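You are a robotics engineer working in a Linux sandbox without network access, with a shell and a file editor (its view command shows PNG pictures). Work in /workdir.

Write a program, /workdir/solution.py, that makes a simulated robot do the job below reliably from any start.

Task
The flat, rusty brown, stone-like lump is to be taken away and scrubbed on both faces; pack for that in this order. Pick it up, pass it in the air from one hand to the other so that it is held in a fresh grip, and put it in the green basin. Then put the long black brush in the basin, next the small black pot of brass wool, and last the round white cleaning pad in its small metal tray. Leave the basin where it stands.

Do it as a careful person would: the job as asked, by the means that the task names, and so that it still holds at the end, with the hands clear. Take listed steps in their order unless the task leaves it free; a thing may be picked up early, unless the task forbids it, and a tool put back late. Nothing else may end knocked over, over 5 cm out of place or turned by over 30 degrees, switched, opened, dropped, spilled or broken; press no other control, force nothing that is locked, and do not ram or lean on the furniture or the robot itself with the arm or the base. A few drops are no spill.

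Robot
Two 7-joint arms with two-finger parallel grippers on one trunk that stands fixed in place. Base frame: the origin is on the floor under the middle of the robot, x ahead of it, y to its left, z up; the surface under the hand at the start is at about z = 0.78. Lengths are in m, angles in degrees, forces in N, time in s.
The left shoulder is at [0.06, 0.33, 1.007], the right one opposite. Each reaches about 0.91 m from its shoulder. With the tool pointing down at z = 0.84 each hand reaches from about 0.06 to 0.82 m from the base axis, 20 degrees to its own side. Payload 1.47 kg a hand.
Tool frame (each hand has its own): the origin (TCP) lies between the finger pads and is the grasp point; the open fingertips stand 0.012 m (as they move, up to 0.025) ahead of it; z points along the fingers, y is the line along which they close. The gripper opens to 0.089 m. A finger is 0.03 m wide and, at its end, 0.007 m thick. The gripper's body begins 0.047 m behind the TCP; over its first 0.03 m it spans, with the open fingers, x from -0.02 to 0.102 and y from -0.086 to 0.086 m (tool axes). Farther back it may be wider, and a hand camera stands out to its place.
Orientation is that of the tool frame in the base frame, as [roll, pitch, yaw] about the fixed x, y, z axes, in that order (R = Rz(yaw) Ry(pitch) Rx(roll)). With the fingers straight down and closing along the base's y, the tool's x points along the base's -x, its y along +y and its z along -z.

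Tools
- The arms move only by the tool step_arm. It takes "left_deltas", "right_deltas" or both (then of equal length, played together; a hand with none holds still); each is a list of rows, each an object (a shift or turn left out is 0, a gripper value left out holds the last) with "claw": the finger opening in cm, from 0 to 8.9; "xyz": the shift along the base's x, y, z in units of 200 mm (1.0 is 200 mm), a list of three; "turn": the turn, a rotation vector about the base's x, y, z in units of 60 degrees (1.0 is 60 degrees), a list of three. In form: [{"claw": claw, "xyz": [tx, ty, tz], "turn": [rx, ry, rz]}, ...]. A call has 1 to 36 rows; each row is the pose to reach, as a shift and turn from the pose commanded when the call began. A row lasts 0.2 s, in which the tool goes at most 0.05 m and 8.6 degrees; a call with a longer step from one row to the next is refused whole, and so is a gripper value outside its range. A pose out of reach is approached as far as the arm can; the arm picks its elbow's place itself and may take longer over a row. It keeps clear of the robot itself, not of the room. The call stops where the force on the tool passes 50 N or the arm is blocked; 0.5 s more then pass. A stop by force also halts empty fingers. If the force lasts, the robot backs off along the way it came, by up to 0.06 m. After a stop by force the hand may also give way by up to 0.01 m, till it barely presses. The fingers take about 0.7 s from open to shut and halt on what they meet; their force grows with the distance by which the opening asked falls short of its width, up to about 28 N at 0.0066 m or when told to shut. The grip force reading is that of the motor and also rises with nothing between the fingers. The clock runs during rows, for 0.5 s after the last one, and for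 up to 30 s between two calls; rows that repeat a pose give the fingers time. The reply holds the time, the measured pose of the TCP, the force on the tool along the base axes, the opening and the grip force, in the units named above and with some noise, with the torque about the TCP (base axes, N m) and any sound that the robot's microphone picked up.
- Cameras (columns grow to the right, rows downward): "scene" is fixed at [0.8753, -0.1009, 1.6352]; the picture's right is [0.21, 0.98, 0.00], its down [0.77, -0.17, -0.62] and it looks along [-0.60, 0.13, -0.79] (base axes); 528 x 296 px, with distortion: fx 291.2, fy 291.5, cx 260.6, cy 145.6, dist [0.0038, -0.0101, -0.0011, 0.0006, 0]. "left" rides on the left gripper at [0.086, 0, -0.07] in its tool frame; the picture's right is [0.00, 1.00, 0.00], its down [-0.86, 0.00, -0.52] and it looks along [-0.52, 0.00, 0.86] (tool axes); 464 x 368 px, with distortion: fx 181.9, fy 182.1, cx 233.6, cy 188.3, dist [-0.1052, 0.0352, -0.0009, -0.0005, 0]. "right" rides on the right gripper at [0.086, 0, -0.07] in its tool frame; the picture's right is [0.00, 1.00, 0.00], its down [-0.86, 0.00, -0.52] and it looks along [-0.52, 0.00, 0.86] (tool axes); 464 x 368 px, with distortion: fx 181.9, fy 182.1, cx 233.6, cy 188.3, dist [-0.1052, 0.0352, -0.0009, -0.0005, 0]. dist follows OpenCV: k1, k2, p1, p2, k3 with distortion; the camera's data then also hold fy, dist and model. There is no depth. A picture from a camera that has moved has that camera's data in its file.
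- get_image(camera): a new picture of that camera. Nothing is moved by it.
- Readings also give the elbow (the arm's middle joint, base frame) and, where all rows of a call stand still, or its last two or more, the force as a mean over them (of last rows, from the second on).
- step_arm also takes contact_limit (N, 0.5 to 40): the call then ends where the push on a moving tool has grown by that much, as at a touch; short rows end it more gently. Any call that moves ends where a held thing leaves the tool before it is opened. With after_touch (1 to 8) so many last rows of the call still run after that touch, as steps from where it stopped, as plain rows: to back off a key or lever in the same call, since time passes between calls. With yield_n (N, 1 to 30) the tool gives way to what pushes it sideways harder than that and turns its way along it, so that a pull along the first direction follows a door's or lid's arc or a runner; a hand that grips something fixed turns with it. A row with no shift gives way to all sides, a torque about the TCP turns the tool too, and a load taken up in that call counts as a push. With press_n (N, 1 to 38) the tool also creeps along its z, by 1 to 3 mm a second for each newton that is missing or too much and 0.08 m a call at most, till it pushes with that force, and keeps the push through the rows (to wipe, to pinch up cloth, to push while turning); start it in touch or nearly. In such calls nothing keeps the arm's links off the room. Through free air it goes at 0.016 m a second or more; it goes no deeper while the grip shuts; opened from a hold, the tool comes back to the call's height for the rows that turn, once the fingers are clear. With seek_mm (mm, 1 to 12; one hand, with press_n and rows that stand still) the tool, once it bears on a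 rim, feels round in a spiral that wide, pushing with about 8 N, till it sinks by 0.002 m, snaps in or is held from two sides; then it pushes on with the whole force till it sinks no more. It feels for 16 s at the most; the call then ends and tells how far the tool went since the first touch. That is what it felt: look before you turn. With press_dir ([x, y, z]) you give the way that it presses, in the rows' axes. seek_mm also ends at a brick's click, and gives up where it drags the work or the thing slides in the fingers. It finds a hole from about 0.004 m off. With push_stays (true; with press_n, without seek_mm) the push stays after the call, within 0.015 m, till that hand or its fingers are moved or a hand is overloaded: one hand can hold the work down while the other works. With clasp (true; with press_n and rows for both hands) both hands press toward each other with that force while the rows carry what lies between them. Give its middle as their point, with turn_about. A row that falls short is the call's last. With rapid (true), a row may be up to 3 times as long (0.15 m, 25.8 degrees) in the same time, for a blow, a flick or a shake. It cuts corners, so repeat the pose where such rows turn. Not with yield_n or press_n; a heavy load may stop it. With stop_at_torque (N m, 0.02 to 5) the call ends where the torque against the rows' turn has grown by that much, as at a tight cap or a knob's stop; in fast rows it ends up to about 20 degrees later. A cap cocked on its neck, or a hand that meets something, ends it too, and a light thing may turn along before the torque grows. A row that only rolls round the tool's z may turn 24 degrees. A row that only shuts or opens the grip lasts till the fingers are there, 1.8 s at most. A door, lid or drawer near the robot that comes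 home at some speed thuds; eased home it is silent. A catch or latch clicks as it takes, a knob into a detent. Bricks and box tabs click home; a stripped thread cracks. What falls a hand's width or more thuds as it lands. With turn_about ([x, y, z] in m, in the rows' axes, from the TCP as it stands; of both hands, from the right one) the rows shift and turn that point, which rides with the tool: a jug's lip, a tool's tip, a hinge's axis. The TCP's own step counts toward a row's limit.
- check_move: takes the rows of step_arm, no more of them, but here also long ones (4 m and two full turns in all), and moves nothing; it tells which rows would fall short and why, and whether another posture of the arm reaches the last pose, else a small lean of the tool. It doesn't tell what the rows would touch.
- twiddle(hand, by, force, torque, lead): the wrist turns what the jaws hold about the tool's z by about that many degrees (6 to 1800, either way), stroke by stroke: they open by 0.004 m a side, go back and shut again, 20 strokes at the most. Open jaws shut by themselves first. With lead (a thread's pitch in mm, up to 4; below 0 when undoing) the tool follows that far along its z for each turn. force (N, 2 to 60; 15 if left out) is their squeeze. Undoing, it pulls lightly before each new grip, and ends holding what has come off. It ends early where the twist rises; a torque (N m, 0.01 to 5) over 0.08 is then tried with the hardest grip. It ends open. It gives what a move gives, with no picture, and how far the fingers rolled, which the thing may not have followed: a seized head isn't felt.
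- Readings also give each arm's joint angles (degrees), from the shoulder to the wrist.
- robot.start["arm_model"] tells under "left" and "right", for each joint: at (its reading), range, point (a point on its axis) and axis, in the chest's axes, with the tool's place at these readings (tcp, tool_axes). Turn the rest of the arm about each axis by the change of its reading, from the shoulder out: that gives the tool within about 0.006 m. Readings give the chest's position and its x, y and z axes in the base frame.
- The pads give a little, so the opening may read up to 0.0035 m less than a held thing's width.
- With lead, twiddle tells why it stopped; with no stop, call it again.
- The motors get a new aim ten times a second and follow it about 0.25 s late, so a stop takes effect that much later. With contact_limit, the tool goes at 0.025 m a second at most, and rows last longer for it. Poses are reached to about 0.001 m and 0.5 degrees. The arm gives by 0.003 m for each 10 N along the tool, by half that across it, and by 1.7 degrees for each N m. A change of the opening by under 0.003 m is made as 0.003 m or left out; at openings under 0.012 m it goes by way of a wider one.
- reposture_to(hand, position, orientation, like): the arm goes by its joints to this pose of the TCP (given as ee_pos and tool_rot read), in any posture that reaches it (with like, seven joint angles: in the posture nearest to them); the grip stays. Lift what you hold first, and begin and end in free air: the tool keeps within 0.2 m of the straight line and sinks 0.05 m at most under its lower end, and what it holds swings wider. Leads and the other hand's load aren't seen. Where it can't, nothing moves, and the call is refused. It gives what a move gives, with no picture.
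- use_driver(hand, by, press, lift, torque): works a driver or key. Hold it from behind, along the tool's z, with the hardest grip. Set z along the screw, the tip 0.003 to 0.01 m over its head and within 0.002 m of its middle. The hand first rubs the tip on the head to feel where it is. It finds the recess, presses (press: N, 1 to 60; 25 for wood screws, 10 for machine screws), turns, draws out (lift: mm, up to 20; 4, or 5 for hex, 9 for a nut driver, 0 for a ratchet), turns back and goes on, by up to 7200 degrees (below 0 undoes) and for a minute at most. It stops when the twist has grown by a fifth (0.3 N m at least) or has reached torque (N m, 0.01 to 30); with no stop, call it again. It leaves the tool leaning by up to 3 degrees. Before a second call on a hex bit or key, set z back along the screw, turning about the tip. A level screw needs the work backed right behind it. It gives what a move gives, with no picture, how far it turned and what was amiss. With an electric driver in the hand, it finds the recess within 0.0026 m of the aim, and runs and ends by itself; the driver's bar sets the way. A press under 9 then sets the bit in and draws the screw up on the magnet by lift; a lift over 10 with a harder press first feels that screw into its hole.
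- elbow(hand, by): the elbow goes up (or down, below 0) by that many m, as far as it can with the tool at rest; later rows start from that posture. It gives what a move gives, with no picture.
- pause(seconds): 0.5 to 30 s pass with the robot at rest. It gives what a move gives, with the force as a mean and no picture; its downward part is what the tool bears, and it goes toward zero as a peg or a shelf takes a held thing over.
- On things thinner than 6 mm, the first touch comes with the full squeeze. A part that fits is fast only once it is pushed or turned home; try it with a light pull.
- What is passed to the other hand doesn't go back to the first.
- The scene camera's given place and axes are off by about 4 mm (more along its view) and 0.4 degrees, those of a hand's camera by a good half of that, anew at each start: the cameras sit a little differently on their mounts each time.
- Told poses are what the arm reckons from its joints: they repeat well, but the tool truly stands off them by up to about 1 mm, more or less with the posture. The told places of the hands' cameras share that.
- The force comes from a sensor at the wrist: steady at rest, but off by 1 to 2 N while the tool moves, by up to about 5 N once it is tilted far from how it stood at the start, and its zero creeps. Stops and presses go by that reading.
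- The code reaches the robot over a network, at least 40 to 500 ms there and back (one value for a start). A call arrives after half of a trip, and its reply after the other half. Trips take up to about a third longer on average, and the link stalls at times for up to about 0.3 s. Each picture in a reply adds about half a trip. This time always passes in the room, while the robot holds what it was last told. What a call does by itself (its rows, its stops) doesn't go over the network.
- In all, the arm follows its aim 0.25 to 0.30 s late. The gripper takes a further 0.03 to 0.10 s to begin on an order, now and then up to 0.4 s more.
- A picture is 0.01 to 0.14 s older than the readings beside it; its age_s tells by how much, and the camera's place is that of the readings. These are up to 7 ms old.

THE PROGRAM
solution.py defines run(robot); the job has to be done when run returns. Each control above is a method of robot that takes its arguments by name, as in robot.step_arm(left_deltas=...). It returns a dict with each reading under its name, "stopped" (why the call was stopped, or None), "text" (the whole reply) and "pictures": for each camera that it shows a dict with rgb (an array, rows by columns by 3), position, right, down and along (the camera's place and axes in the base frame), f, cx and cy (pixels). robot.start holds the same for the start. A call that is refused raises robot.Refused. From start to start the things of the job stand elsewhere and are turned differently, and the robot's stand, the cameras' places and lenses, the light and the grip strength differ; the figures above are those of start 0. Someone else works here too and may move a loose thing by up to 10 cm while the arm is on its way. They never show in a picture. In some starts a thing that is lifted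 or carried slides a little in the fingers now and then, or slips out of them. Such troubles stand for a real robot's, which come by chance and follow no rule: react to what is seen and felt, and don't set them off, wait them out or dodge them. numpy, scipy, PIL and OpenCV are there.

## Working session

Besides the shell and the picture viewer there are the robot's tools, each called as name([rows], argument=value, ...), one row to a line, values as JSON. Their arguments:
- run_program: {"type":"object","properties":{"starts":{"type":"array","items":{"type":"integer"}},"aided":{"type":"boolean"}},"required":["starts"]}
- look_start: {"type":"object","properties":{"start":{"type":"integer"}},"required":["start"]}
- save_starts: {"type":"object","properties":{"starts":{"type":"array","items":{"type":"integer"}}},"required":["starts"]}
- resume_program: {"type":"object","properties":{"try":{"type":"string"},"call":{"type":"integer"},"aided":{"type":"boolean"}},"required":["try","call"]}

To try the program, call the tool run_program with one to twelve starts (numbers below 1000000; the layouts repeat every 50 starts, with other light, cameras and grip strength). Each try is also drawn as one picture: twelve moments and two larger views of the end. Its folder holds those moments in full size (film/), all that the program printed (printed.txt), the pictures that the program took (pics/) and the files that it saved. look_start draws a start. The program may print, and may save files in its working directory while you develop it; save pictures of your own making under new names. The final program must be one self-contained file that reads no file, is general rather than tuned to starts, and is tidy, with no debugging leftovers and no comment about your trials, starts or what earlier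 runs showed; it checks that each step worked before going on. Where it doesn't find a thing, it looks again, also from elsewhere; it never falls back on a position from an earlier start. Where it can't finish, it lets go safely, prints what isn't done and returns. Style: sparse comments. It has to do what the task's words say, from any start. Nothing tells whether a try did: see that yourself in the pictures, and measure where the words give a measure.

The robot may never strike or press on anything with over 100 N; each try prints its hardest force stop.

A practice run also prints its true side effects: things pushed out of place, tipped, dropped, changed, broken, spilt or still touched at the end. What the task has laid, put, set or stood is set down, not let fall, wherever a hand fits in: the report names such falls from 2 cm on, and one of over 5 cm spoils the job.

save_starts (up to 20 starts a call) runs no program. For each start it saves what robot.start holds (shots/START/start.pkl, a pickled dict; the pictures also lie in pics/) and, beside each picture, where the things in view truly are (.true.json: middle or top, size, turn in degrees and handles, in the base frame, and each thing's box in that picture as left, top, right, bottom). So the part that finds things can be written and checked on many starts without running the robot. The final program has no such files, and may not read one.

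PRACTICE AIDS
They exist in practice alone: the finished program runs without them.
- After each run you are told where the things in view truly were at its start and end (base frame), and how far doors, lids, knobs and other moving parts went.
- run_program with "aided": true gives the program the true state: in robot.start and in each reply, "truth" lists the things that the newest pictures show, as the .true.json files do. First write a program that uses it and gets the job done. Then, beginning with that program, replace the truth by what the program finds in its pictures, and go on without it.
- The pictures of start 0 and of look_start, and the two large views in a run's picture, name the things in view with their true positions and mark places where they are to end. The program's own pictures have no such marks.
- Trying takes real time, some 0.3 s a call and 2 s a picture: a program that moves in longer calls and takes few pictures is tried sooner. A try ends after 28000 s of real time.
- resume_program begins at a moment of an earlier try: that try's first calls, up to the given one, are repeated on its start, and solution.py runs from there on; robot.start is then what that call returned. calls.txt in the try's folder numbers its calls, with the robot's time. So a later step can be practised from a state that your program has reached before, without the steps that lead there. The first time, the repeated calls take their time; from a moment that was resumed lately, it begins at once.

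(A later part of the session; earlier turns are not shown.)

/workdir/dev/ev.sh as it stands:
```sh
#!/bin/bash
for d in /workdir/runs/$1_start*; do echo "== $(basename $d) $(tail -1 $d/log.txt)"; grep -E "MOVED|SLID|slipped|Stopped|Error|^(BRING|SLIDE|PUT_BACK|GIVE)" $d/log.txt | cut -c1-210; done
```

run_program(starts=[245,246,247,248,249,219,227,204,205,213,231,241], aided=true)

```text
start 245: the program ran to its end; ended at 267 s after 114 calls; force stops 0; side effects: none; picture: runs/029_start245/film.png
truly, at the start (base frame, m): rusty scrap iron lump middle [0.425, -0.325, 0.792], turned -180.0 degrees; basin top [0.39, 0.13, 0.784], turned 90.0 degrees; flux brush middle [0.67, -0.015, 0.789], turned 94.0 degrees; brass wool tip cleaner middle [0.59, 0.13, 0.795], turned 90.0 degrees; alcohol pad middle [0.672, 0.119, 0.787], turned -95.0 degrees; basin middle [0.39, 0.13, 0.833], turned 90.0 degrees; insulating tape middle [0.55, -0.165, 0.789], turned 90.0 degrees; lid middle [0.57, -0.07, 0.798], turned 90.0 degrees; rosin tin middle [0.57, -0.07, 0.79], turned 90.0 degrees; tube neck board middle [0.585, -0.281, 0.789], turned 90.0 degrees; solder reel middle [0.616, 0.027, 0.794], turned 70.0 degrees; soldering iron middle [0.623, 0.23, 0.825], turned -180.0 degrees; soldering station middle [0.594, 0.38, 0.83], turned 90.0 degrees
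truly, at the end (base frame, m): rusty scrap iron lump middle [0.391, 0.083, 0.796], turned 36.0 degrees; basin top [0.39, 0.13, 0.784], turned 90.0 degrees; flux brush middle [0.334, 0.129, 0.793], turned 89.0 degrees; brass wool tip cleaner middle [0.392, 0.179, 0.799], turned 29.0 degrees; alcohol pad middle [0.456, 0.143, 0.791], turned 105.0 degrees; cross screwdriver middle [0.28, -0.45, 0.795], turned 90.0 degrees; soldering station plug middle [0.57, 0.653, 0.88], turned 0.0 degrees; soldering station middle [0.594, 0.38, 0.83], turned 90.0 degrees; soldering station cord middle [0.564, 0.56, 0.794]; anode cap middle [0.595, -0.445, 0.787], turned 90.0 degrees; basin middle [0.39, 0.13, 0.833], turned 90.0 degrees; tube neck board middle [0.585, -0.281, 0.789], turned 90.0 degrees
truly, parts that move: soldering station switch turns from -12 (shut) to 12 (open) degrees: -12 at the start, -12 to -12 on the way, -12 at the end; temperature dial turns from 0 (shut) to 270 (open) degrees: 0 at the start, 0 to 0 on the way, 0 at the end
All four things are in the basin.
cpu 9 s pics 24 calls 114

start 246: the program ran to its end; ended at 290 s after 127 calls; force stops 0; side effects: none; picture: runs/029_start246/film.png
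truly, at the start (base frame, m): rusty scrap iron lump middle [0.287, -0.135, 0.792], turned -170.0 degrees; basin top [0.39, 0.13, 0.784], turned 90.0 degrees; flux brush middle [0.67, -0.015, 0.789], turned 94.0 degrees; brass wool tip cleaner middle [0.59, 0.13, 0.795], turned 90.0 degrees; alcohol pad middle [0.675, 0.14, 0.787], turned 90.0 degrees; basin middle [0.39, 0.13, 0.833], turned 90.0 degrees
truly, at the end (base frame, m): rusty scrap iron lump middle [0.39, 0.077, 0.796], turned 35.0 degrees; basin top [0.39, 0.13, 0.784], turned 90.0 degrees; flux brush middle [0.336, 0.13, 0.793], turned 89.0 degrees; brass wool tip cleaner middle [0.388, 0.179, 0.799], turned 72.0 degrees; alcohol pad middle [0.461, 0.143, 0.791], turned -21.0 degrees; cross screwdriver middle [0.28, -0.45, 0.795], turned 90.0 degrees; soldering station plug middle [0.57, 0.653, 0.88], turned 0.0 degrees; soldering station middle [0.594, 0.38, 0.83], turned 90.0 degrees; soldering station cord middle [0.564, 0.56, 0.794]; anode cap middle [0.595, -0.445, 0.787], turned 90.0 degrees; basin middle [0.39, 0.13, 0.833], turned 90.0 degrees; tube neck board middle [0.585, -0.281, 0.789], turned 90.0 degrees
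truly, parts that move: soldering station switch turns from -12 (shut) to 12 (open) degrees: -12 at the start, -12 to -12 on the way, -12 at the end; temperature dial turns from 0 (shut) to 270 (open) degrees: 0 at the start, 0 to 0 on the way, 0 at the end
the rusty lump slipped from the right hand; fetching it again
All four things are in the basin.
cpu 10 s pics 27 calls 127

start 247: the program ran to its end; ended at 259 s after 111 calls; force stops 0; side effects: none; picture: runs/029_start247/film.png
truly, at the start (base frame, m): rusty scrap iron lump middle [0.264, -0.119, 0.792], turned -59.0 degrees; basin top [0.34, 0.18, 0.784], turned 90.0 degrees; flux brush middle [0.62, 0.035, 0.789], turned 94.0 degrees; brass wool tip cleaner middle [0.54, 0.18, 0.795], turned 90.0 degrees; alcohol pad middle [0.625, 0.19, 0.787], turned 90.0 degrees; basin middle [0.34, 0.18, 0.833], turned 90.0 degrees; lid middle [0.52, -0.02, 0.798], turned 90.0 degrees; insulating tape middle [0.5, -0.115, 0.789], turned 90.0 degrees; soldering iron middle [0.573, 0.28, 0.825], turned -180.0 degrees; rosin tin middle [0.52, -0.02, 0.79], turned 90.0 degrees; soldering station middle [0.544, 0.43, 0.83], turned 90.0 degrees
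truly, at the end (base frame, m): rusty scrap iron lump middle [0.343, 0.125, 0.796], turned -145.0 degrees; basin top [0.34, 0.18, 0.784], turned 90.0 degrees; flux brush middle [0.293, 0.185, 0.793], turned 82.0 degrees; brass wool tip cleaner middle [0.346, 0.225, 0.799], turned 58.0 degrees; alcohol pad middle [0.41, 0.188, 0.791], turned -33.0 degrees; cross screwdriver middle [0.23, -0.4, 0.795], turned 90.0 degrees; soldering station middle [0.544, 0.43, 0.83], turned 90.0 degrees; soldering station plug middle [0.52, 0.703, 0.88], turned 0.0 degrees; soldering station cord middle [0.514, 0.61, 0.794]; anode cap middle [0.545, -0.395, 0.787], turned 90.0 degrees; tube screw middle [0.571, -0.632, 0.837], turned 99.0 degrees; basin middle [0.34, 0.18, 0.833], turned 90.0 degrees; degaussing lead middle [0.599, -0.506, 0.8]; temperature dial middle [0.618, 0.448, 0.813], turned to 0.0 degrees (shut 0.0, open 270.0); soldering station switch middle [0.611, 0.394, 0.814], turned to -12.0 degrees (shut -12.0, open 12.0); soldering iron middle [0.573, 0.28, 0.825], turned -180.0 degrees
truly, parts that move: temperature dial turns from 0 (shut) to 270 (open) degrees: 0 at the start, 0 to 0 on the way, 0 at the end; soldering station switch turns from -12 (shut) to 12 (open) degrees: -12 at the start, -12 to -12 on the way, -12 at the end
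All four things are in the basin.
cpu 9 s pics 24 calls 111

start 248: the program ran to its end; ended at 338 s after 127 calls; force stops 0; side effects: none; picture: runs/029_start248/film.png
truly, at the start (base frame, m): rusty scrap iron lump middle [0.268, -0.237, 0.792], turned 5.0 degrees; basin top [0.34, 0.13, 0.784], turned 90.0 degrees; flux brush middle [0.62, -0.015, 0.789], turned 94.0 degrees; brass wool tip cleaner middle [0.54, 0.13, 0.795], turned 90.0 degrees; alcohol pad middle [0.657, 0.125, 0.787], turned 129.0 degrees; basin middle [0.34, 0.13, 0.833], turned 90.0 degrees; soldering station middle [0.544, 0.38, 0.83], turned 90.0 degrees; soldering iron middle [0.573, 0.23, 0.825], turned -180.0 degrees; lid middle [0.52, -0.07, 0.798], turned 90.0 degrees; insulating tape middle [0.5, -0.165, 0.789], turned 90.0 degrees; rosin tin middle [0.52, -0.07, 0.79], turned 90.0 degrees; soldering iron stand middle [0.58, 0.23, 0.807], turned 90.0 degrees
truly, at the end (base frame, m): rusty scrap iron lump middle [0.344, 0.084, 0.796], turned -143.0 degrees; basin top [0.34, 0.13, 0.784], turned 90.0 degrees; flux brush middle [0.287, 0.136, 0.793], turned 85.0 degrees; brass wool tip cleaner middle [0.339, 0.181, 0.799], turned 65.0 degrees; alcohol pad middle [0.406, 0.144, 0.791], turned -15.0 degrees; cross screwdriver middle [0.23, -0.45, 0.795], turned 90.0 degrees; soldering station plug middle [0.52, 0.653, 0.88], turned 0.0 degrees; soldering station middle [0.544, 0.38, 0.83], turned 90.0 degrees; soldering station cord middle [0.514, 0.56, 0.794]; anode cap middle [0.545, -0.445, 0.787], turned 90.0 degrees; temperature dial middle [0.618, 0.398, 0.813], turned to 0.0 degrees (shut 0.0, open 270.0); tube neck board middle [0.535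, -0.281, 0.789], turned 90.0 degrees; soldering station switch middle [0.611, 0.344, 0.814], turned to -12.0 degrees (shut -12.0, open 12.0); basin middle [0.34, 0.13, 0.833], turned 90.0 degrees
truly, parts that move: temperature dial turns from 0 (shut) to 270 (open) degrees: 0 at the start, 0 to 0 on the way, 0 at the end; soldering station switch turns from -12 (shut) to 12 (open) degrees: -12 at the start, -12 to -12 on the way, -12 at the end
the rusty lump slipped from the right hand; fetching it again
All four things are in the basin.
cpu 10 s pics 27 calls 127

start 249: the program ran to its end; ended at 290 s after 121 calls; force stops 0; side effects: none; picture: runs/029_start249/film.png
truly, at the start (base frame, m): rusty scrap iron lump middle [0.381, -0.123, 0.792], turned -142.0 degrees; basin top [0.39, 0.13, 0.784], turned 90.0 degrees; flux brush middle [0.67, -0.015, 0.789], turned 94.0 degrees; brass wool tip cleaner middle [0.59, 0.13, 0.795], turned 90.0 degrees; alcohol pad middle [0.702, 0.123, 0.787], turned 86.0 degrees; basin middle [0.39, 0.13, 0.833], turned 90.0 degrees; lid middle [0.57, -0.07, 0.798], turned 90.0 degrees; insulating tape middle [0.55, -0.165, 0.789], turned 90.0 degrees; rosin tin middle [0.57, -0.07, 0.79], turned 90.0 degrees
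truly, at the end (base frame, m): rusty scrap iron lump middle [0.392, 0.076, 0.796], turned 28.0 degrees; basin top [0.39, 0.13, 0.784], turned 90.0 degrees; flux brush middle [0.334, 0.13, 0.793], turned 89.0 degrees; brass wool tip cleaner middle [0.388, 0.179, 0.799], turned 48.0 degrees; alcohol pad middle [0.457, 0.142, 0.791], turned -61.0 degrees; cross screwdriver middle [0.28, -0.45, 0.795], turned 90.0 degrees; soldering station plug middle [0.57, 0.653, 0.88], turned 0.0 degrees; soldering station middle [0.594, 0.38, 0.83], turned 90.0 degrees; soldering station cord middle [0.564, 0.56, 0.794]; anode cap middle [0.595, -0.445, 0.787], turned 90.0 degrees; basin middle [0.39, 0.13, 0.833], turned 90.0 degrees; tube neck board middle [0.585, -0.281, 0.789], turned 90.0 degrees
truly, parts that move: soldering station switch turns from -12 (shut) to 12 (open) degrees: -12 at the start, -12 to -12 on the way, -12 at the end; temperature dial turns from 0 (shut) to 270 (open) degrees: 0 at the start, 0 to 0 on the way, 0 at the end
All four things are in the basin.
cpu 10 s pics 27 calls 121

start 219: the program ran to its end; ended at 270 s after 117 calls; force stops 0; side effects: none; picture: runs/029_start219/film.png
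truly, at the start (base frame, m): rusty scrap iron lump middle [0.287, -0.169, 0.792], turned -171.0 degrees; basin top [0.39, 0.18, 0.784], turned 90.0 degrees; flux brush middle [0.67, 0.035, 0.789], turned 94.0 degrees; brass wool tip cleaner middle [0.621, 0.189, 0.795], turned -106.0 degrees; alcohol pad middle [0.913, 0.188, 0.787], turned 13.0 degrees; basin middle [0.39, 0.18, 0.833], turned 90.0 degrees; insulating tape middle [0.55, -0.115, 0.789], turned 90.0 degrees; lid middle [0.57, -0.02, 0.798], turned 90.0 degrees; rosin tin middle [0.57, -0.02, 0.79], turned 90.0 degrees; tube neck board middle [0.585, -0.231, 0.789], turned 90.0 degrees
truly, at the end (base frame, m): rusty scrap iron lump middle [0.39, 0.131, 0.796], turned 157.0 degrees; basin top [0.39, 0.18, 0.784], turned 90.0 degrees; flux brush middle [0.335, 0.186, 0.793], turned 85.0 degrees; brass wool tip cleaner middle [0.392, 0.234, 0.799], turned -89.0 degrees; alcohol pad middle [0.454, 0.197, 0.791], turned -1.0 degrees; cross screwdriver middle [0.28, -0.4, 0.795], turned 90.0 degrees; soldering station middle [0.594, 0.43, 0.83], turned 90.0 degrees; soldering station plug middle [0.57, 0.703, 0.88], turned 0.0 degrees; basin middle [0.39, 0.18, 0.833], turned 90.0 degrees; soldering station cord middle [0.564, 0.61, 0.794]; anode cap middle [0.595, -0.395, 0.787], turned 90.0 degrees; tube screw middle [0.62, -0.632, 0.837], turned 99.0 degrees; degaussing lead middle [0.649, -0.506, 0.8]
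truly, parts that move: soldering station switch turns from -12 (shut) to 12 (open) degrees: -12 at the start, -12 to -12 on the way, -12 at the end; temperature dial turns from 0 (shut) to 270 (open) degrees: 0 at the start, 0 to 0 on the way, 0 at the end; lighter lever slides from 0 (shut) to 3 (open) mm: -0 at the start, -0 to -0 on the way, -0 at the end
All four things are in the basin.
cpu 11 s pics 25 calls 117

start 227: the program ran to its end; ended at 279 s after 115 calls; force stops 0; side effects: none; picture: runs/029_start227/film.png
truly, at the start (base frame, m): rusty scrap iron lump middle [0.343, -0.152, 0.792], turned 4.0 degrees; basin top [0.39, 0.13, 0.784], turned 90.0 degrees; flux brush middle [0.67, -0.015, 0.789], turned 94.0 degrees; brass wool tip cleaner middle [0.485, -0.085, 0.795], turned -85.0 degrees; alcohol pad middle [0.653, 0.129, 0.787], turned -142.0 degrees; basin middle [0.39, 0.13, 0.833], turned 90.0 degrees; lid middle [0.57, -0.07, 0.798], turned 90.0 degrees; insulating tape middle [0.55, -0.165, 0.789], turned 90.0 degrees; rosin tin middle [0.57, -0.07, 0.79], turned 90.0 degrees
truly, at the end (base frame, m): rusty scrap iron lump middle [0.391, 0.082, 0.796], turned -139.0 degrees; basin top [0.39, 0.13, 0.784], turned 90.0 degrees; flux brush middle [0.332, 0.132, 0.793], turned 89.0 degrees; brass wool tip cleaner middle [0.386, 0.18, 0.799], turned -86.0 degrees; alcohol pad middle [0.458, 0.144, 0.791], turned 107.0 degrees; cross screwdriver middle [0.28, -0.45, 0.795], turned 90.0 degrees; soldering station middle [0.594, 0.38, 0.83], turned 90.0 degrees; soldering station cord middle [0.564, 0.56, 0.794]; anode cap middle [0.595, -0.445, 0.787], turned 90.0 degrees; basin middle [0.39, 0.13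, 0.833], turned 90.0 degrees; tube neck board middle [0.585, -0.281, 0.789], turned 90.0 degrees
truly, parts that move: soldering station switch turns from -12 (shut) to 12 (open) degrees: -12 at the start, -12 to -12 on the way, -12 at the end; temperature dial turns from 0 (shut) to 270 (open) degrees: 0 at the start, 0 to 0 on the way, 0 at the end
All four things are in the basin.
cpu 10 s pics 25 calls 115

start 204: the program ran to its end; ended at 352 s after 146 calls; force stops 0; side effects: none; picture: runs/029_start204/film.png
truly, at the start (base frame, m): rusty scrap iron lump middle [0.367, -0.123, 0.792], turned -6.0 degrees; basin top [0.34, 0.13, 0.784], turned 90.0 degrees; flux brush middle [0.836, 0.128, 0.789], turned 64.0 degrees; brass wool tip cleaner middle [0.54, 0.13, 0.795], turned 90.0 degrees; alcohol pad middle [0.66, 0.107, 0.787], turned -145.0 degrees; basin middle [0.34, 0.13, 0.833], turned 90.0 degrees; lid middle [0.52, -0.07, 0.798], turned 90.0 degrees; rosin tin middle [0.52, -0.07, 0.79], turned 90.0 degrees; insulating tape middle [0.5, -0.165, 0.789], turned 90.0 degrees; solder reel middle [0.566, 0.028, 0.794], turned 70.0 degrees; soldering iron middle [0.573, 0.23, 0.825], turned -180.0 degrees; soldering station middle [0.544, 0.38, 0.83], turned 90.0 degrees; tube neck board middle [0.535, -0.281, 0.789], turned 90.0 degrees; soldering iron stand middle [0.58, 0.23, 0.807], turned 90.0 degrees
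truly, at the end (base frame, m): rusty scrap iron lump middle [0.344, 0.083, 0.796], turned -138.0 degrees; basin top [0.34, 0.13, 0.784], turned 90.0 degrees; flux brush middle [0.298, 0.134, 0.793], turned 74.0 degrees; brass wool tip cleaner middle [0.364, 0.175, 0.799], turned 65.0 degrees; alcohol pad middle [0.416, 0.13, 0.791], turned 49.0 degrees; cross screwdriver middle [0.23, -0.45, 0.795], turned 90.0 degrees; soldering station plug middle [0.52, 0.653, 0.88], turned 0.0 degrees; soldering station middle [0.544, 0.38, 0.83], turned 90.0 degrees; soldering station cord middle [0.514, 0.56, 0.794]; anode cap middle [0.545, -0.445, 0.787], turned 90.0 degrees; degaussing lead middle [0.599, -0.556, 0.8]; tube screw middle [0.571, -0.682, 0.837], turned 99.0 degrees; temperature dial middle [0.618, 0.398, 0.813], turned to 0.0 degrees (shut 0.0, open 270.0); tube neck board middle [0.535, -0.281, 0.789], turned 90.0 degrees; soldering station switch middle [0.611, 0.344, 0.814], turned to -12.0 degrees (shut -12.0, open 12.0); basin middle [0.34, 0.13, 0.833], turned 90.0 degrees
truly, parts that move: temperature dial turns from 0 (shut) to 270 (open) degrees: 0 at the start, 0 to 0 on the way, 0 at the end; soldering station switch turns from -12 (shut) to 12 (open) degrees: -12 at the start, -12 to -12 on the way, -12 at the end; lighter lever slides from 0 (shut) to 3 (open) mm: -0 at the start, -0 to -0 on the way, -0 at the end
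All four things are in the basin.
cpu 14 s pics 31 calls 146

start 205: the program ran to its end; ended at 288 s after 123 calls; force stops 0; side effects: none; picture: runs/029_start205/film.png
truly, at the start (base frame, m): rusty scrap iron lump middle [0.337, -0.314, 0.792], turned 149.0 degrees; basin top [0.34, 0.13, 0.784], turned 90.0 degrees; flux brush middle [0.333, -0.141, 0.789], turned -171.0 degrees; brass wool tip cleaner middle [0.54, 0.13, 0.795], turned 90.0 degrees; alcohol pad middle [0.655, 0.133, 0.787], turned -164.0 degrees; basin middle [0.34, 0.13, 0.833], turned 90.0 degrees; soldering iron middle [0.573, 0.23, 0.825], turned -180.0 degrees; solder reel middle [0.566, 0.028, 0.794], turned 70.0 degrees; lid middle [0.52, -0.07, 0.798], turned 90.0 degrees; soldering iron stand middle [0.58, 0.23, 0.807], turned 90.0 degrees; rosin tin middle [0.52, -0.07, 0.79], turned 90.0 degrees; soldering station middle [0.544, 0.38, 0.83], turned 90.0 degrees; insulating tape middle [0.5, -0.165, 0.789], turned 90.0 degrees
truly, at the end (base frame, m): rusty scrap iron lump middle [0.341, 0.077, 0.796], turned 29.0 degrees; basin top [0.34, 0.13, 0.784], turned 90.0 degrees; flux brush middle [0.289, 0.141, 0.793], turned 85.0 degrees; brass wool tip cleaner middle [0.342, 0.181, 0.799], turned 65.0 degrees; alcohol pad middle [0.41, 0.145, 0.791], turned 50.0 degrees; cross screwdriver middle [0.23, -0.45, 0.795], turned 90.0 degrees; soldering station plug middle [0.52, 0.653, 0.88], turned 0.0 degrees; soldering station middle [0.544, 0.38, 0.83], turned 90.0 degrees; soldering station cord middle [0.514, 0.56, 0.794]; anode cap middle [0.545, -0.445, 0.787], turned 90.0 degrees; temperature dial middle [0.618, 0.398, 0.813], turned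 to 0.0 degrees (shut 0.0, open 270.0); tube neck board middle [0.535, -0.281, 0.789], turned 90.0 degrees; basin middle [0.34, 0.13, 0.833], turned 90.0 degrees
truly, parts that move: temperature dial turns from 0 (shut) to 270 (open) degrees: 0 at the start, 0 to 0 on the way, 0 at the end; soldering station switch turns from -12 (shut) to 12 (open) degrees: -12 at the start, -12 to -12 on the way, -12 at the end
All four things are in the basin.
cpu 11 s pics 28 calls 123

start 213: the program ran to its end; ended at 269 s after 118 calls; force stops 0; side effects: none; picture: runs/029_start213/film.png
truly, at the start (base frame, m): rusty scrap iron lump middle [0.394, -0.311, 0.792], turned -145.0 degrees; basin top [0.34, 0.13, 0.784], turned 90.0 degrees; flux brush middle [0.657, -0.11, 0.789], turned -174.0 degrees; brass wool tip cleaner middle [0.54, 0.13, 0.795], turned 90.0 degrees; alcohol pad middle [0.636, 0.128, 0.787], turned 9.0 degrees; basin middle [0.34, 0.13, 0.833], turned 90.0 degrees; soldering iron middle [0.573, 0.23, 0.825], turned -180.0 degrees; insulating tape middle [0.5, -0.165, 0.789], turned 90.0 degrees; soldering station middle [0.544, 0.38, 0.83], turned 90.0 degrees; solder reel middle [0.566, 0.028, 0.794], turned 70.0 degrees; lid middle [0.52, -0.07, 0.798], turned 90.0 degrees; soldering iron stand middle [0.58, 0.23, 0.807], turned 90.0 degrees
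truly, at the end (base frame, m): rusty scrap iron lump middle [0.321, 0.085, 0.796], turned 31.0 degrees; basin top [0.34, 0.13, 0.784], turned 90.0 degrees; flux brush middle [0.657, -0.112, 0.789], turned -175.0 degrees; brass wool tip cleaner middle [0.54, 0.13, 0.795], turned 90.0 degrees; alcohol pad middle [0.636, 0.128, 0.787], turned 9.0 degrees; cross screwdriver middle [0.23, -0.45, 0.795], turned 90.0 degrees; soldering station plug middle [0.52, 0.653, 0.88], turned 0.0 degrees; soldering station middle [0.544, 0.38, 0.83], turned 90.0 degrees; soldering station cord middle [0.514, 0.56, 0.794]; anode cap middle [0.545, -0.445, 0.787], turned 90.0 degrees; degaussing lead middle [0.599, -0.556, 0.8]; tube screw middle [0.571, -0.682, 0.837], turned 99.0 degrees; temperature dial middle [0.618, 0.398, 0.813], turned to 0.0 degrees (shut 0.0, open 270.0); tube neck board middle [0.535, -0.281, 0.789], turned 90.0 degrees; soldering station switch middle [0.611, 0.344, 0.814], turned to -12.0 degrees (shut -12.0, open 12.0); basin middle [0.34, 0.13, 0.833], turned 90.0 degrees
truly, parts that move: temperature dial turns from 0 (shut) to 270 (open) degrees: 0 at the start, 0 to 0 on the way, 0 at the end; soldering station switch turns from -12 (shut) to 12 (open) degrees: -12 at the start, -12 to -12 on the way, -12 at the end; lighter lever slides from 0 (shut) to 3 (open) mm: -0 at the start, -0 to -0 on the way, -0 at the end
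Stopped: the black brush could not be set down in the basin. Not in the basin: black brush, pot of brass wool, cleaning pad.
cpu 15 s pics 31 calls 118

start 231: the program ran to its end; ended at 280 s after 123 calls; force stops 0; side effects: none; picture: runs/029_start231/film.png
truly, at the start (base frame, m): rusty scrap iron lump middle [0.354, -0.229, 0.792], turned 170.0 degrees; basin top [0.39, 0.08, 0.784], turned 90.0 degrees; flux brush middle [0.495, -0.352, 0.789], turned -107.0 degrees; brass wool tip cleaner middle [0.59, 0.08, 0.795], turned 90.0 degrees; alcohol pad middle [0.675, 0.09, 0.787], turned 90.0 degrees; basin middle [0.39, 0.08, 0.833], turned 90.0 degrees; soldering iron middle [0.623, 0.18, 0.825], turned -180.0 degrees; insulating tape middle [0.55, -0.215, 0.789], turned 90.0 degrees; solder reel middle [0.616, -0.022, 0.794], turned 70.0 degrees; lid middle [0.57, -0.12, 0.798], turned 90.0 degrees; soldering iron stand middle [0.63, 0.18, 0.807], turned 90.0 degrees; soldering station middle [0.594, 0.33, 0.83], turned 90.0 degrees; rosin tin middle [0.57, -0.12, 0.79], turned 90.0 degrees
truly, at the end (base frame, m): rusty scrap iron lump middle [0.388, 0.032, 0.796], turned 36.0 degrees; basin top [0.39, 0.08, 0.784], turned 90.0 degrees; flux brush middle [0.341, 0.107, 0.793], turned -119.0 degrees; brass wool tip cleaner middle [0.403, 0.125, 0.799], turned 83.0 degrees; alcohol pad middle [0.462, 0.088, 0.791], turned -47.0 degrees; cross screwdriver middle [0.28, -0.5, 0.795], turned 90.0 degrees; soldering station cord middle [0.564, 0.51, 0.794]; soldering station middle [0.594, 0.33, 0.83], turned 90.0 degrees; anode cap middle [0.595, -0.495, 0.787], turned 90.0 degrees; tube neck board middle [0.585,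 -0.331, 0.789], turned 90.0 degrees
truly, parts that move: soldering station switch turns from -12 (shut) to 12 (open) degrees: -12 at the start, -12 to -12 on the way, -12 at the end; temperature dial turns from 0 (shut) to 270 (open) degrees: 0 at the start, 0 to 0 on the way, 0 at the end
All four things are in the basin.
cpu 11 s pics 28 calls 123

start 241: the program ran to its end; ended at 282 s after 120 calls; force stops 0; side effects: none; picture: runs/029_start241/film.png
truly, at the start (base frame, m): rusty scrap iron lump middle [0.323, -0.183, 0.792], turned 115.0 degrees; basin top [0.34, 0.13, 0.784], turned 90.0 degrees; flux brush middle [0.376, -0.073, 0.789], turned -162.0 degrees; brass wool tip cleaner middle [0.54, 0.13, 0.795], turned 90.0 degrees; alcohol pad middle [0.629, 0.123, 0.787], turned 83.0 degrees; insulating tape middle [0.5, -0.165, 0.789], turned 90.0 degrees; lid middle [0.52, -0.07, 0.798], turned 90.0 degrees; basin middle [0.34, 0.13, 0.833], turned 90.0 degrees; tube neck board middle [0.535, -0.281, 0.789], turned 90.0 degrees; solder reel middle [0.566, 0.027, 0.794], turned 70.0 degrees; soldering iron middle [0.573, 0.23, 0.825], turned -180.0 degrees; thick cable offcut middle [0.678, -0.142, 0.784]
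truly, at the end (base frame, m): rusty scrap iron lump middle [0.341, 0.075, 0.796], turned 29.0 degrees; basin top [0.34, 0.13, 0.784], turned 90.0 degrees; flux brush middle [0.303, 0.126, 0.793], turned 64.0 degrees; brass wool tip cleaner middle [0.382, 0.173, 0.799], turned -36.0 degrees; alcohol pad middle [0.28, 0.166, 0.791], turned 77.0 degrees; cross screwdriver middle [0.23, -0.45, 0.795], turned 90.0 degrees; soldering station plug middle [0.52, 0.653, 0.88], turned 0.0 degrees; soldering station middle [0.544, 0.38, 0.83], turned 90.0 degrees; soldering station cord middle [0.514, 0.56, 0.794]; anode cap middle [0.545, -0.445, 0.787], turned 90.0 degrees; degaussing lead middle [0.599, -0.556, 0.8]; tube screw middle [0.57, -0.682, 0.837], turned 99.0 degrees; temperature dial middle [0.619, 0.398, 0.813], turned to 0.0 degrees (shut 0.0, open 270.0); tube neck board middle [0.535, -0.281, 0.789], turned 90.0 degrees; soldering station switch middle [0.611, 0.344, 0.814], turned to -12.0 degrees (shut -12.0, open 12.0); basin middle [0.34, 0.13, 0.833], turned 90.0 degrees
truly, parts that move: temperature dial turns from 0 (shut) to 270 (open) degrees: 0 at the start, 0 to 0 on the way, 0 at the end; soldering station switch turns from -12 (shut) to 12 (open) degrees: -12 at the start, -12 to -12 on the way, -12 at the end
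All four things are in the basin.
cpu 12 s pics 27 calls 120
```

```bash
cd /workdir/dev; ls; wc -l p*.py; ./ev.sh 029 2>&1 | tail -40
```

```text
bak1
bak2
bak3
bak4
base0.py
brushc.pkl
build.py
common.py
data.py
ed.py
ev.sh
exp1.py
fell.py
fl.sh
grip.py
inlog.py
kin.py
o1.txt
o2.txt
old_core.py
old_p4.py
p1_core.py
p2_vision.py
p3_motion.py
p4_job.py
prog.py
reachmap.py
rec.py
seg.sh
t1.py
t10.py
t11.py
t12.py
t2.py
t3.py
t4.py
t5.py
t6.py
t7.py
t8.py
t9.py
t_cal.py
t_layout.py
t_shape.py
v1.py
v2.py
wrap.py
x_drop.py
x_fall.py
x_head.py
   330 p1_core.py
   459 p2_vision.py
   217 p3_motion.py
   510 p4_job.py
  1516 prog.py
  3032 total
== 029_start204 cpu 14 s pics 31 calls 146
BRING_NEARER black brush
  MOVED call 69 neck board wire [0.699, -0.356, 0.832] -> [0.698, -0.363, 0.834] d 0.007 yaw None -> None tilt None
  MOVED call 77 neck board wire [0.698, -0.367, 0.834] -> [0.699, -0.356, 0.832] d 0.011 yaw None -> None tilt None
  MOVED call 79 neck board wire [0.699, -0.356, 0.832] -> [0.698, -0.367, 0.834] d 0.011 yaw None -> None tilt None
== 029_start205 cpu 11 s pics 28 calls 123
  MOVED call 11 rusty scrap iron lump [0.337, -0.314, 0.792] -> [0.32, -0.37, 0.792] d 0.059 yaw 149.0 -> 155.0 tilt 0
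  MOVED call 11 neck board wire [0.699, -0.356, 0.832] -> [0.698, -0.363, 0.834] d 0.007 yaw None -> None tilt None
  MOVED call 15 neck board wire [0.698, -0.367, 0.834] -> [0.699, -0.356, 0.832] d 0.011 yaw None -> None tilt None
  MOVED call 16 neck board wire [0.699, -0.356, 0.832] -> [0.698, -0.367, 0.834] d 0.011 yaw None -> None tilt None
  MOVED call 20 neck board wire [0.698, -0.367, 0.834] -> [0.699, -0.356, 0.832] d 0.011 yaw None -> None tilt None
== 029_start213 cpu 15 s pics 31 calls 118
  MOVED call 74 neck board wire [0.698, -0.367, 0.834] -> [0.699, -0.356, 0.832] d 0.011 yaw None -> None tilt None
Stopped: the black brush could not be set down in the basin. Not in the basin: black brush, pot of brass wool, cleaning pad.
GIVE_UP black brush
PUT_BACK black brush
== 029_start219 cpu 11 s pics 25 calls 117
  MOVED call 101 battery [1.1, 0.288, 0.787] -> [1.1, 0.362, 0.787] d 0.074 yaw 170.0 -> -175.0 tilt 15
  MOVED call 107 battery [1.1, 0.362, 0.787] -> [1.1, 0.288, 0.787] d 0.074 yaw -175.0 -> 170.0 tilt 15
== 029_start227 cpu 10 s pics 25 calls 115
== 029_start231 cpu 11 s pics 28 calls 123
  MOVED call 55 neck board wire [0.749, -0.406, 0.832] -> [0.748, -0.417, 0.834] d 0.011 yaw None -> None tilt None
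  MOVED call 61 neck board wire [0.748, -0.417, 0.834] -> [0.749, -0.406, 0.832] d 0.011 yaw None -> None tilt None
  MOVED call 78 brass wool tip cleaner [0.59, 0.08, 0.795] -> [0.59, 0.042, 0.795] d 0.038 yaw 90.0 -> 90.0 tilt 0
== 029_start241 cpu 12 s pics 27 calls 120
  SLID call 111 t 257-262 left cleaning pad [-3.0, 1.0, 16.0] -> [-3.0, -0.0, 3.0] tilt 0 -> 1 z 0.932 w 0.0541 
== 029_start245 cpu 9 s pics 24 calls 114
== 029_start246 cpu 10 s pics 27 calls 127
  SLID call 20 t 46-49 right rusty lump [7.0, -3.0, 7.0] -> [12.0, 37.0, 172.0] tilt 0 -> 0 z 0.792 w 0.0 stopped in row 11 (right hand): the held thing left the tool; the commanded pose is now th
the rusty lump slipped from the right hand; fetching it again
  SLID call 74 t 167-170 left black brush [35.0, -1.0, 16.0] -> [35.0, -1.0, 19.0] tilt 0 -> 2 z 0.976 w 0.012 
== 029_start247 cpu 9 s pics 24 calls 111
== 029_start248 cpu 10 s pics 27 calls 127
the rusty lump slipped from the right hand; fetching it again
== 029_start249 cpu 10 s pics 27 calls 121
  MOVED call 96 alcohol pad [0.702, 0.123, 0.787] -> [0.635, 0.127, 0.787] d 0.067 yaw 86.0 -> 89.0 tilt 0
```

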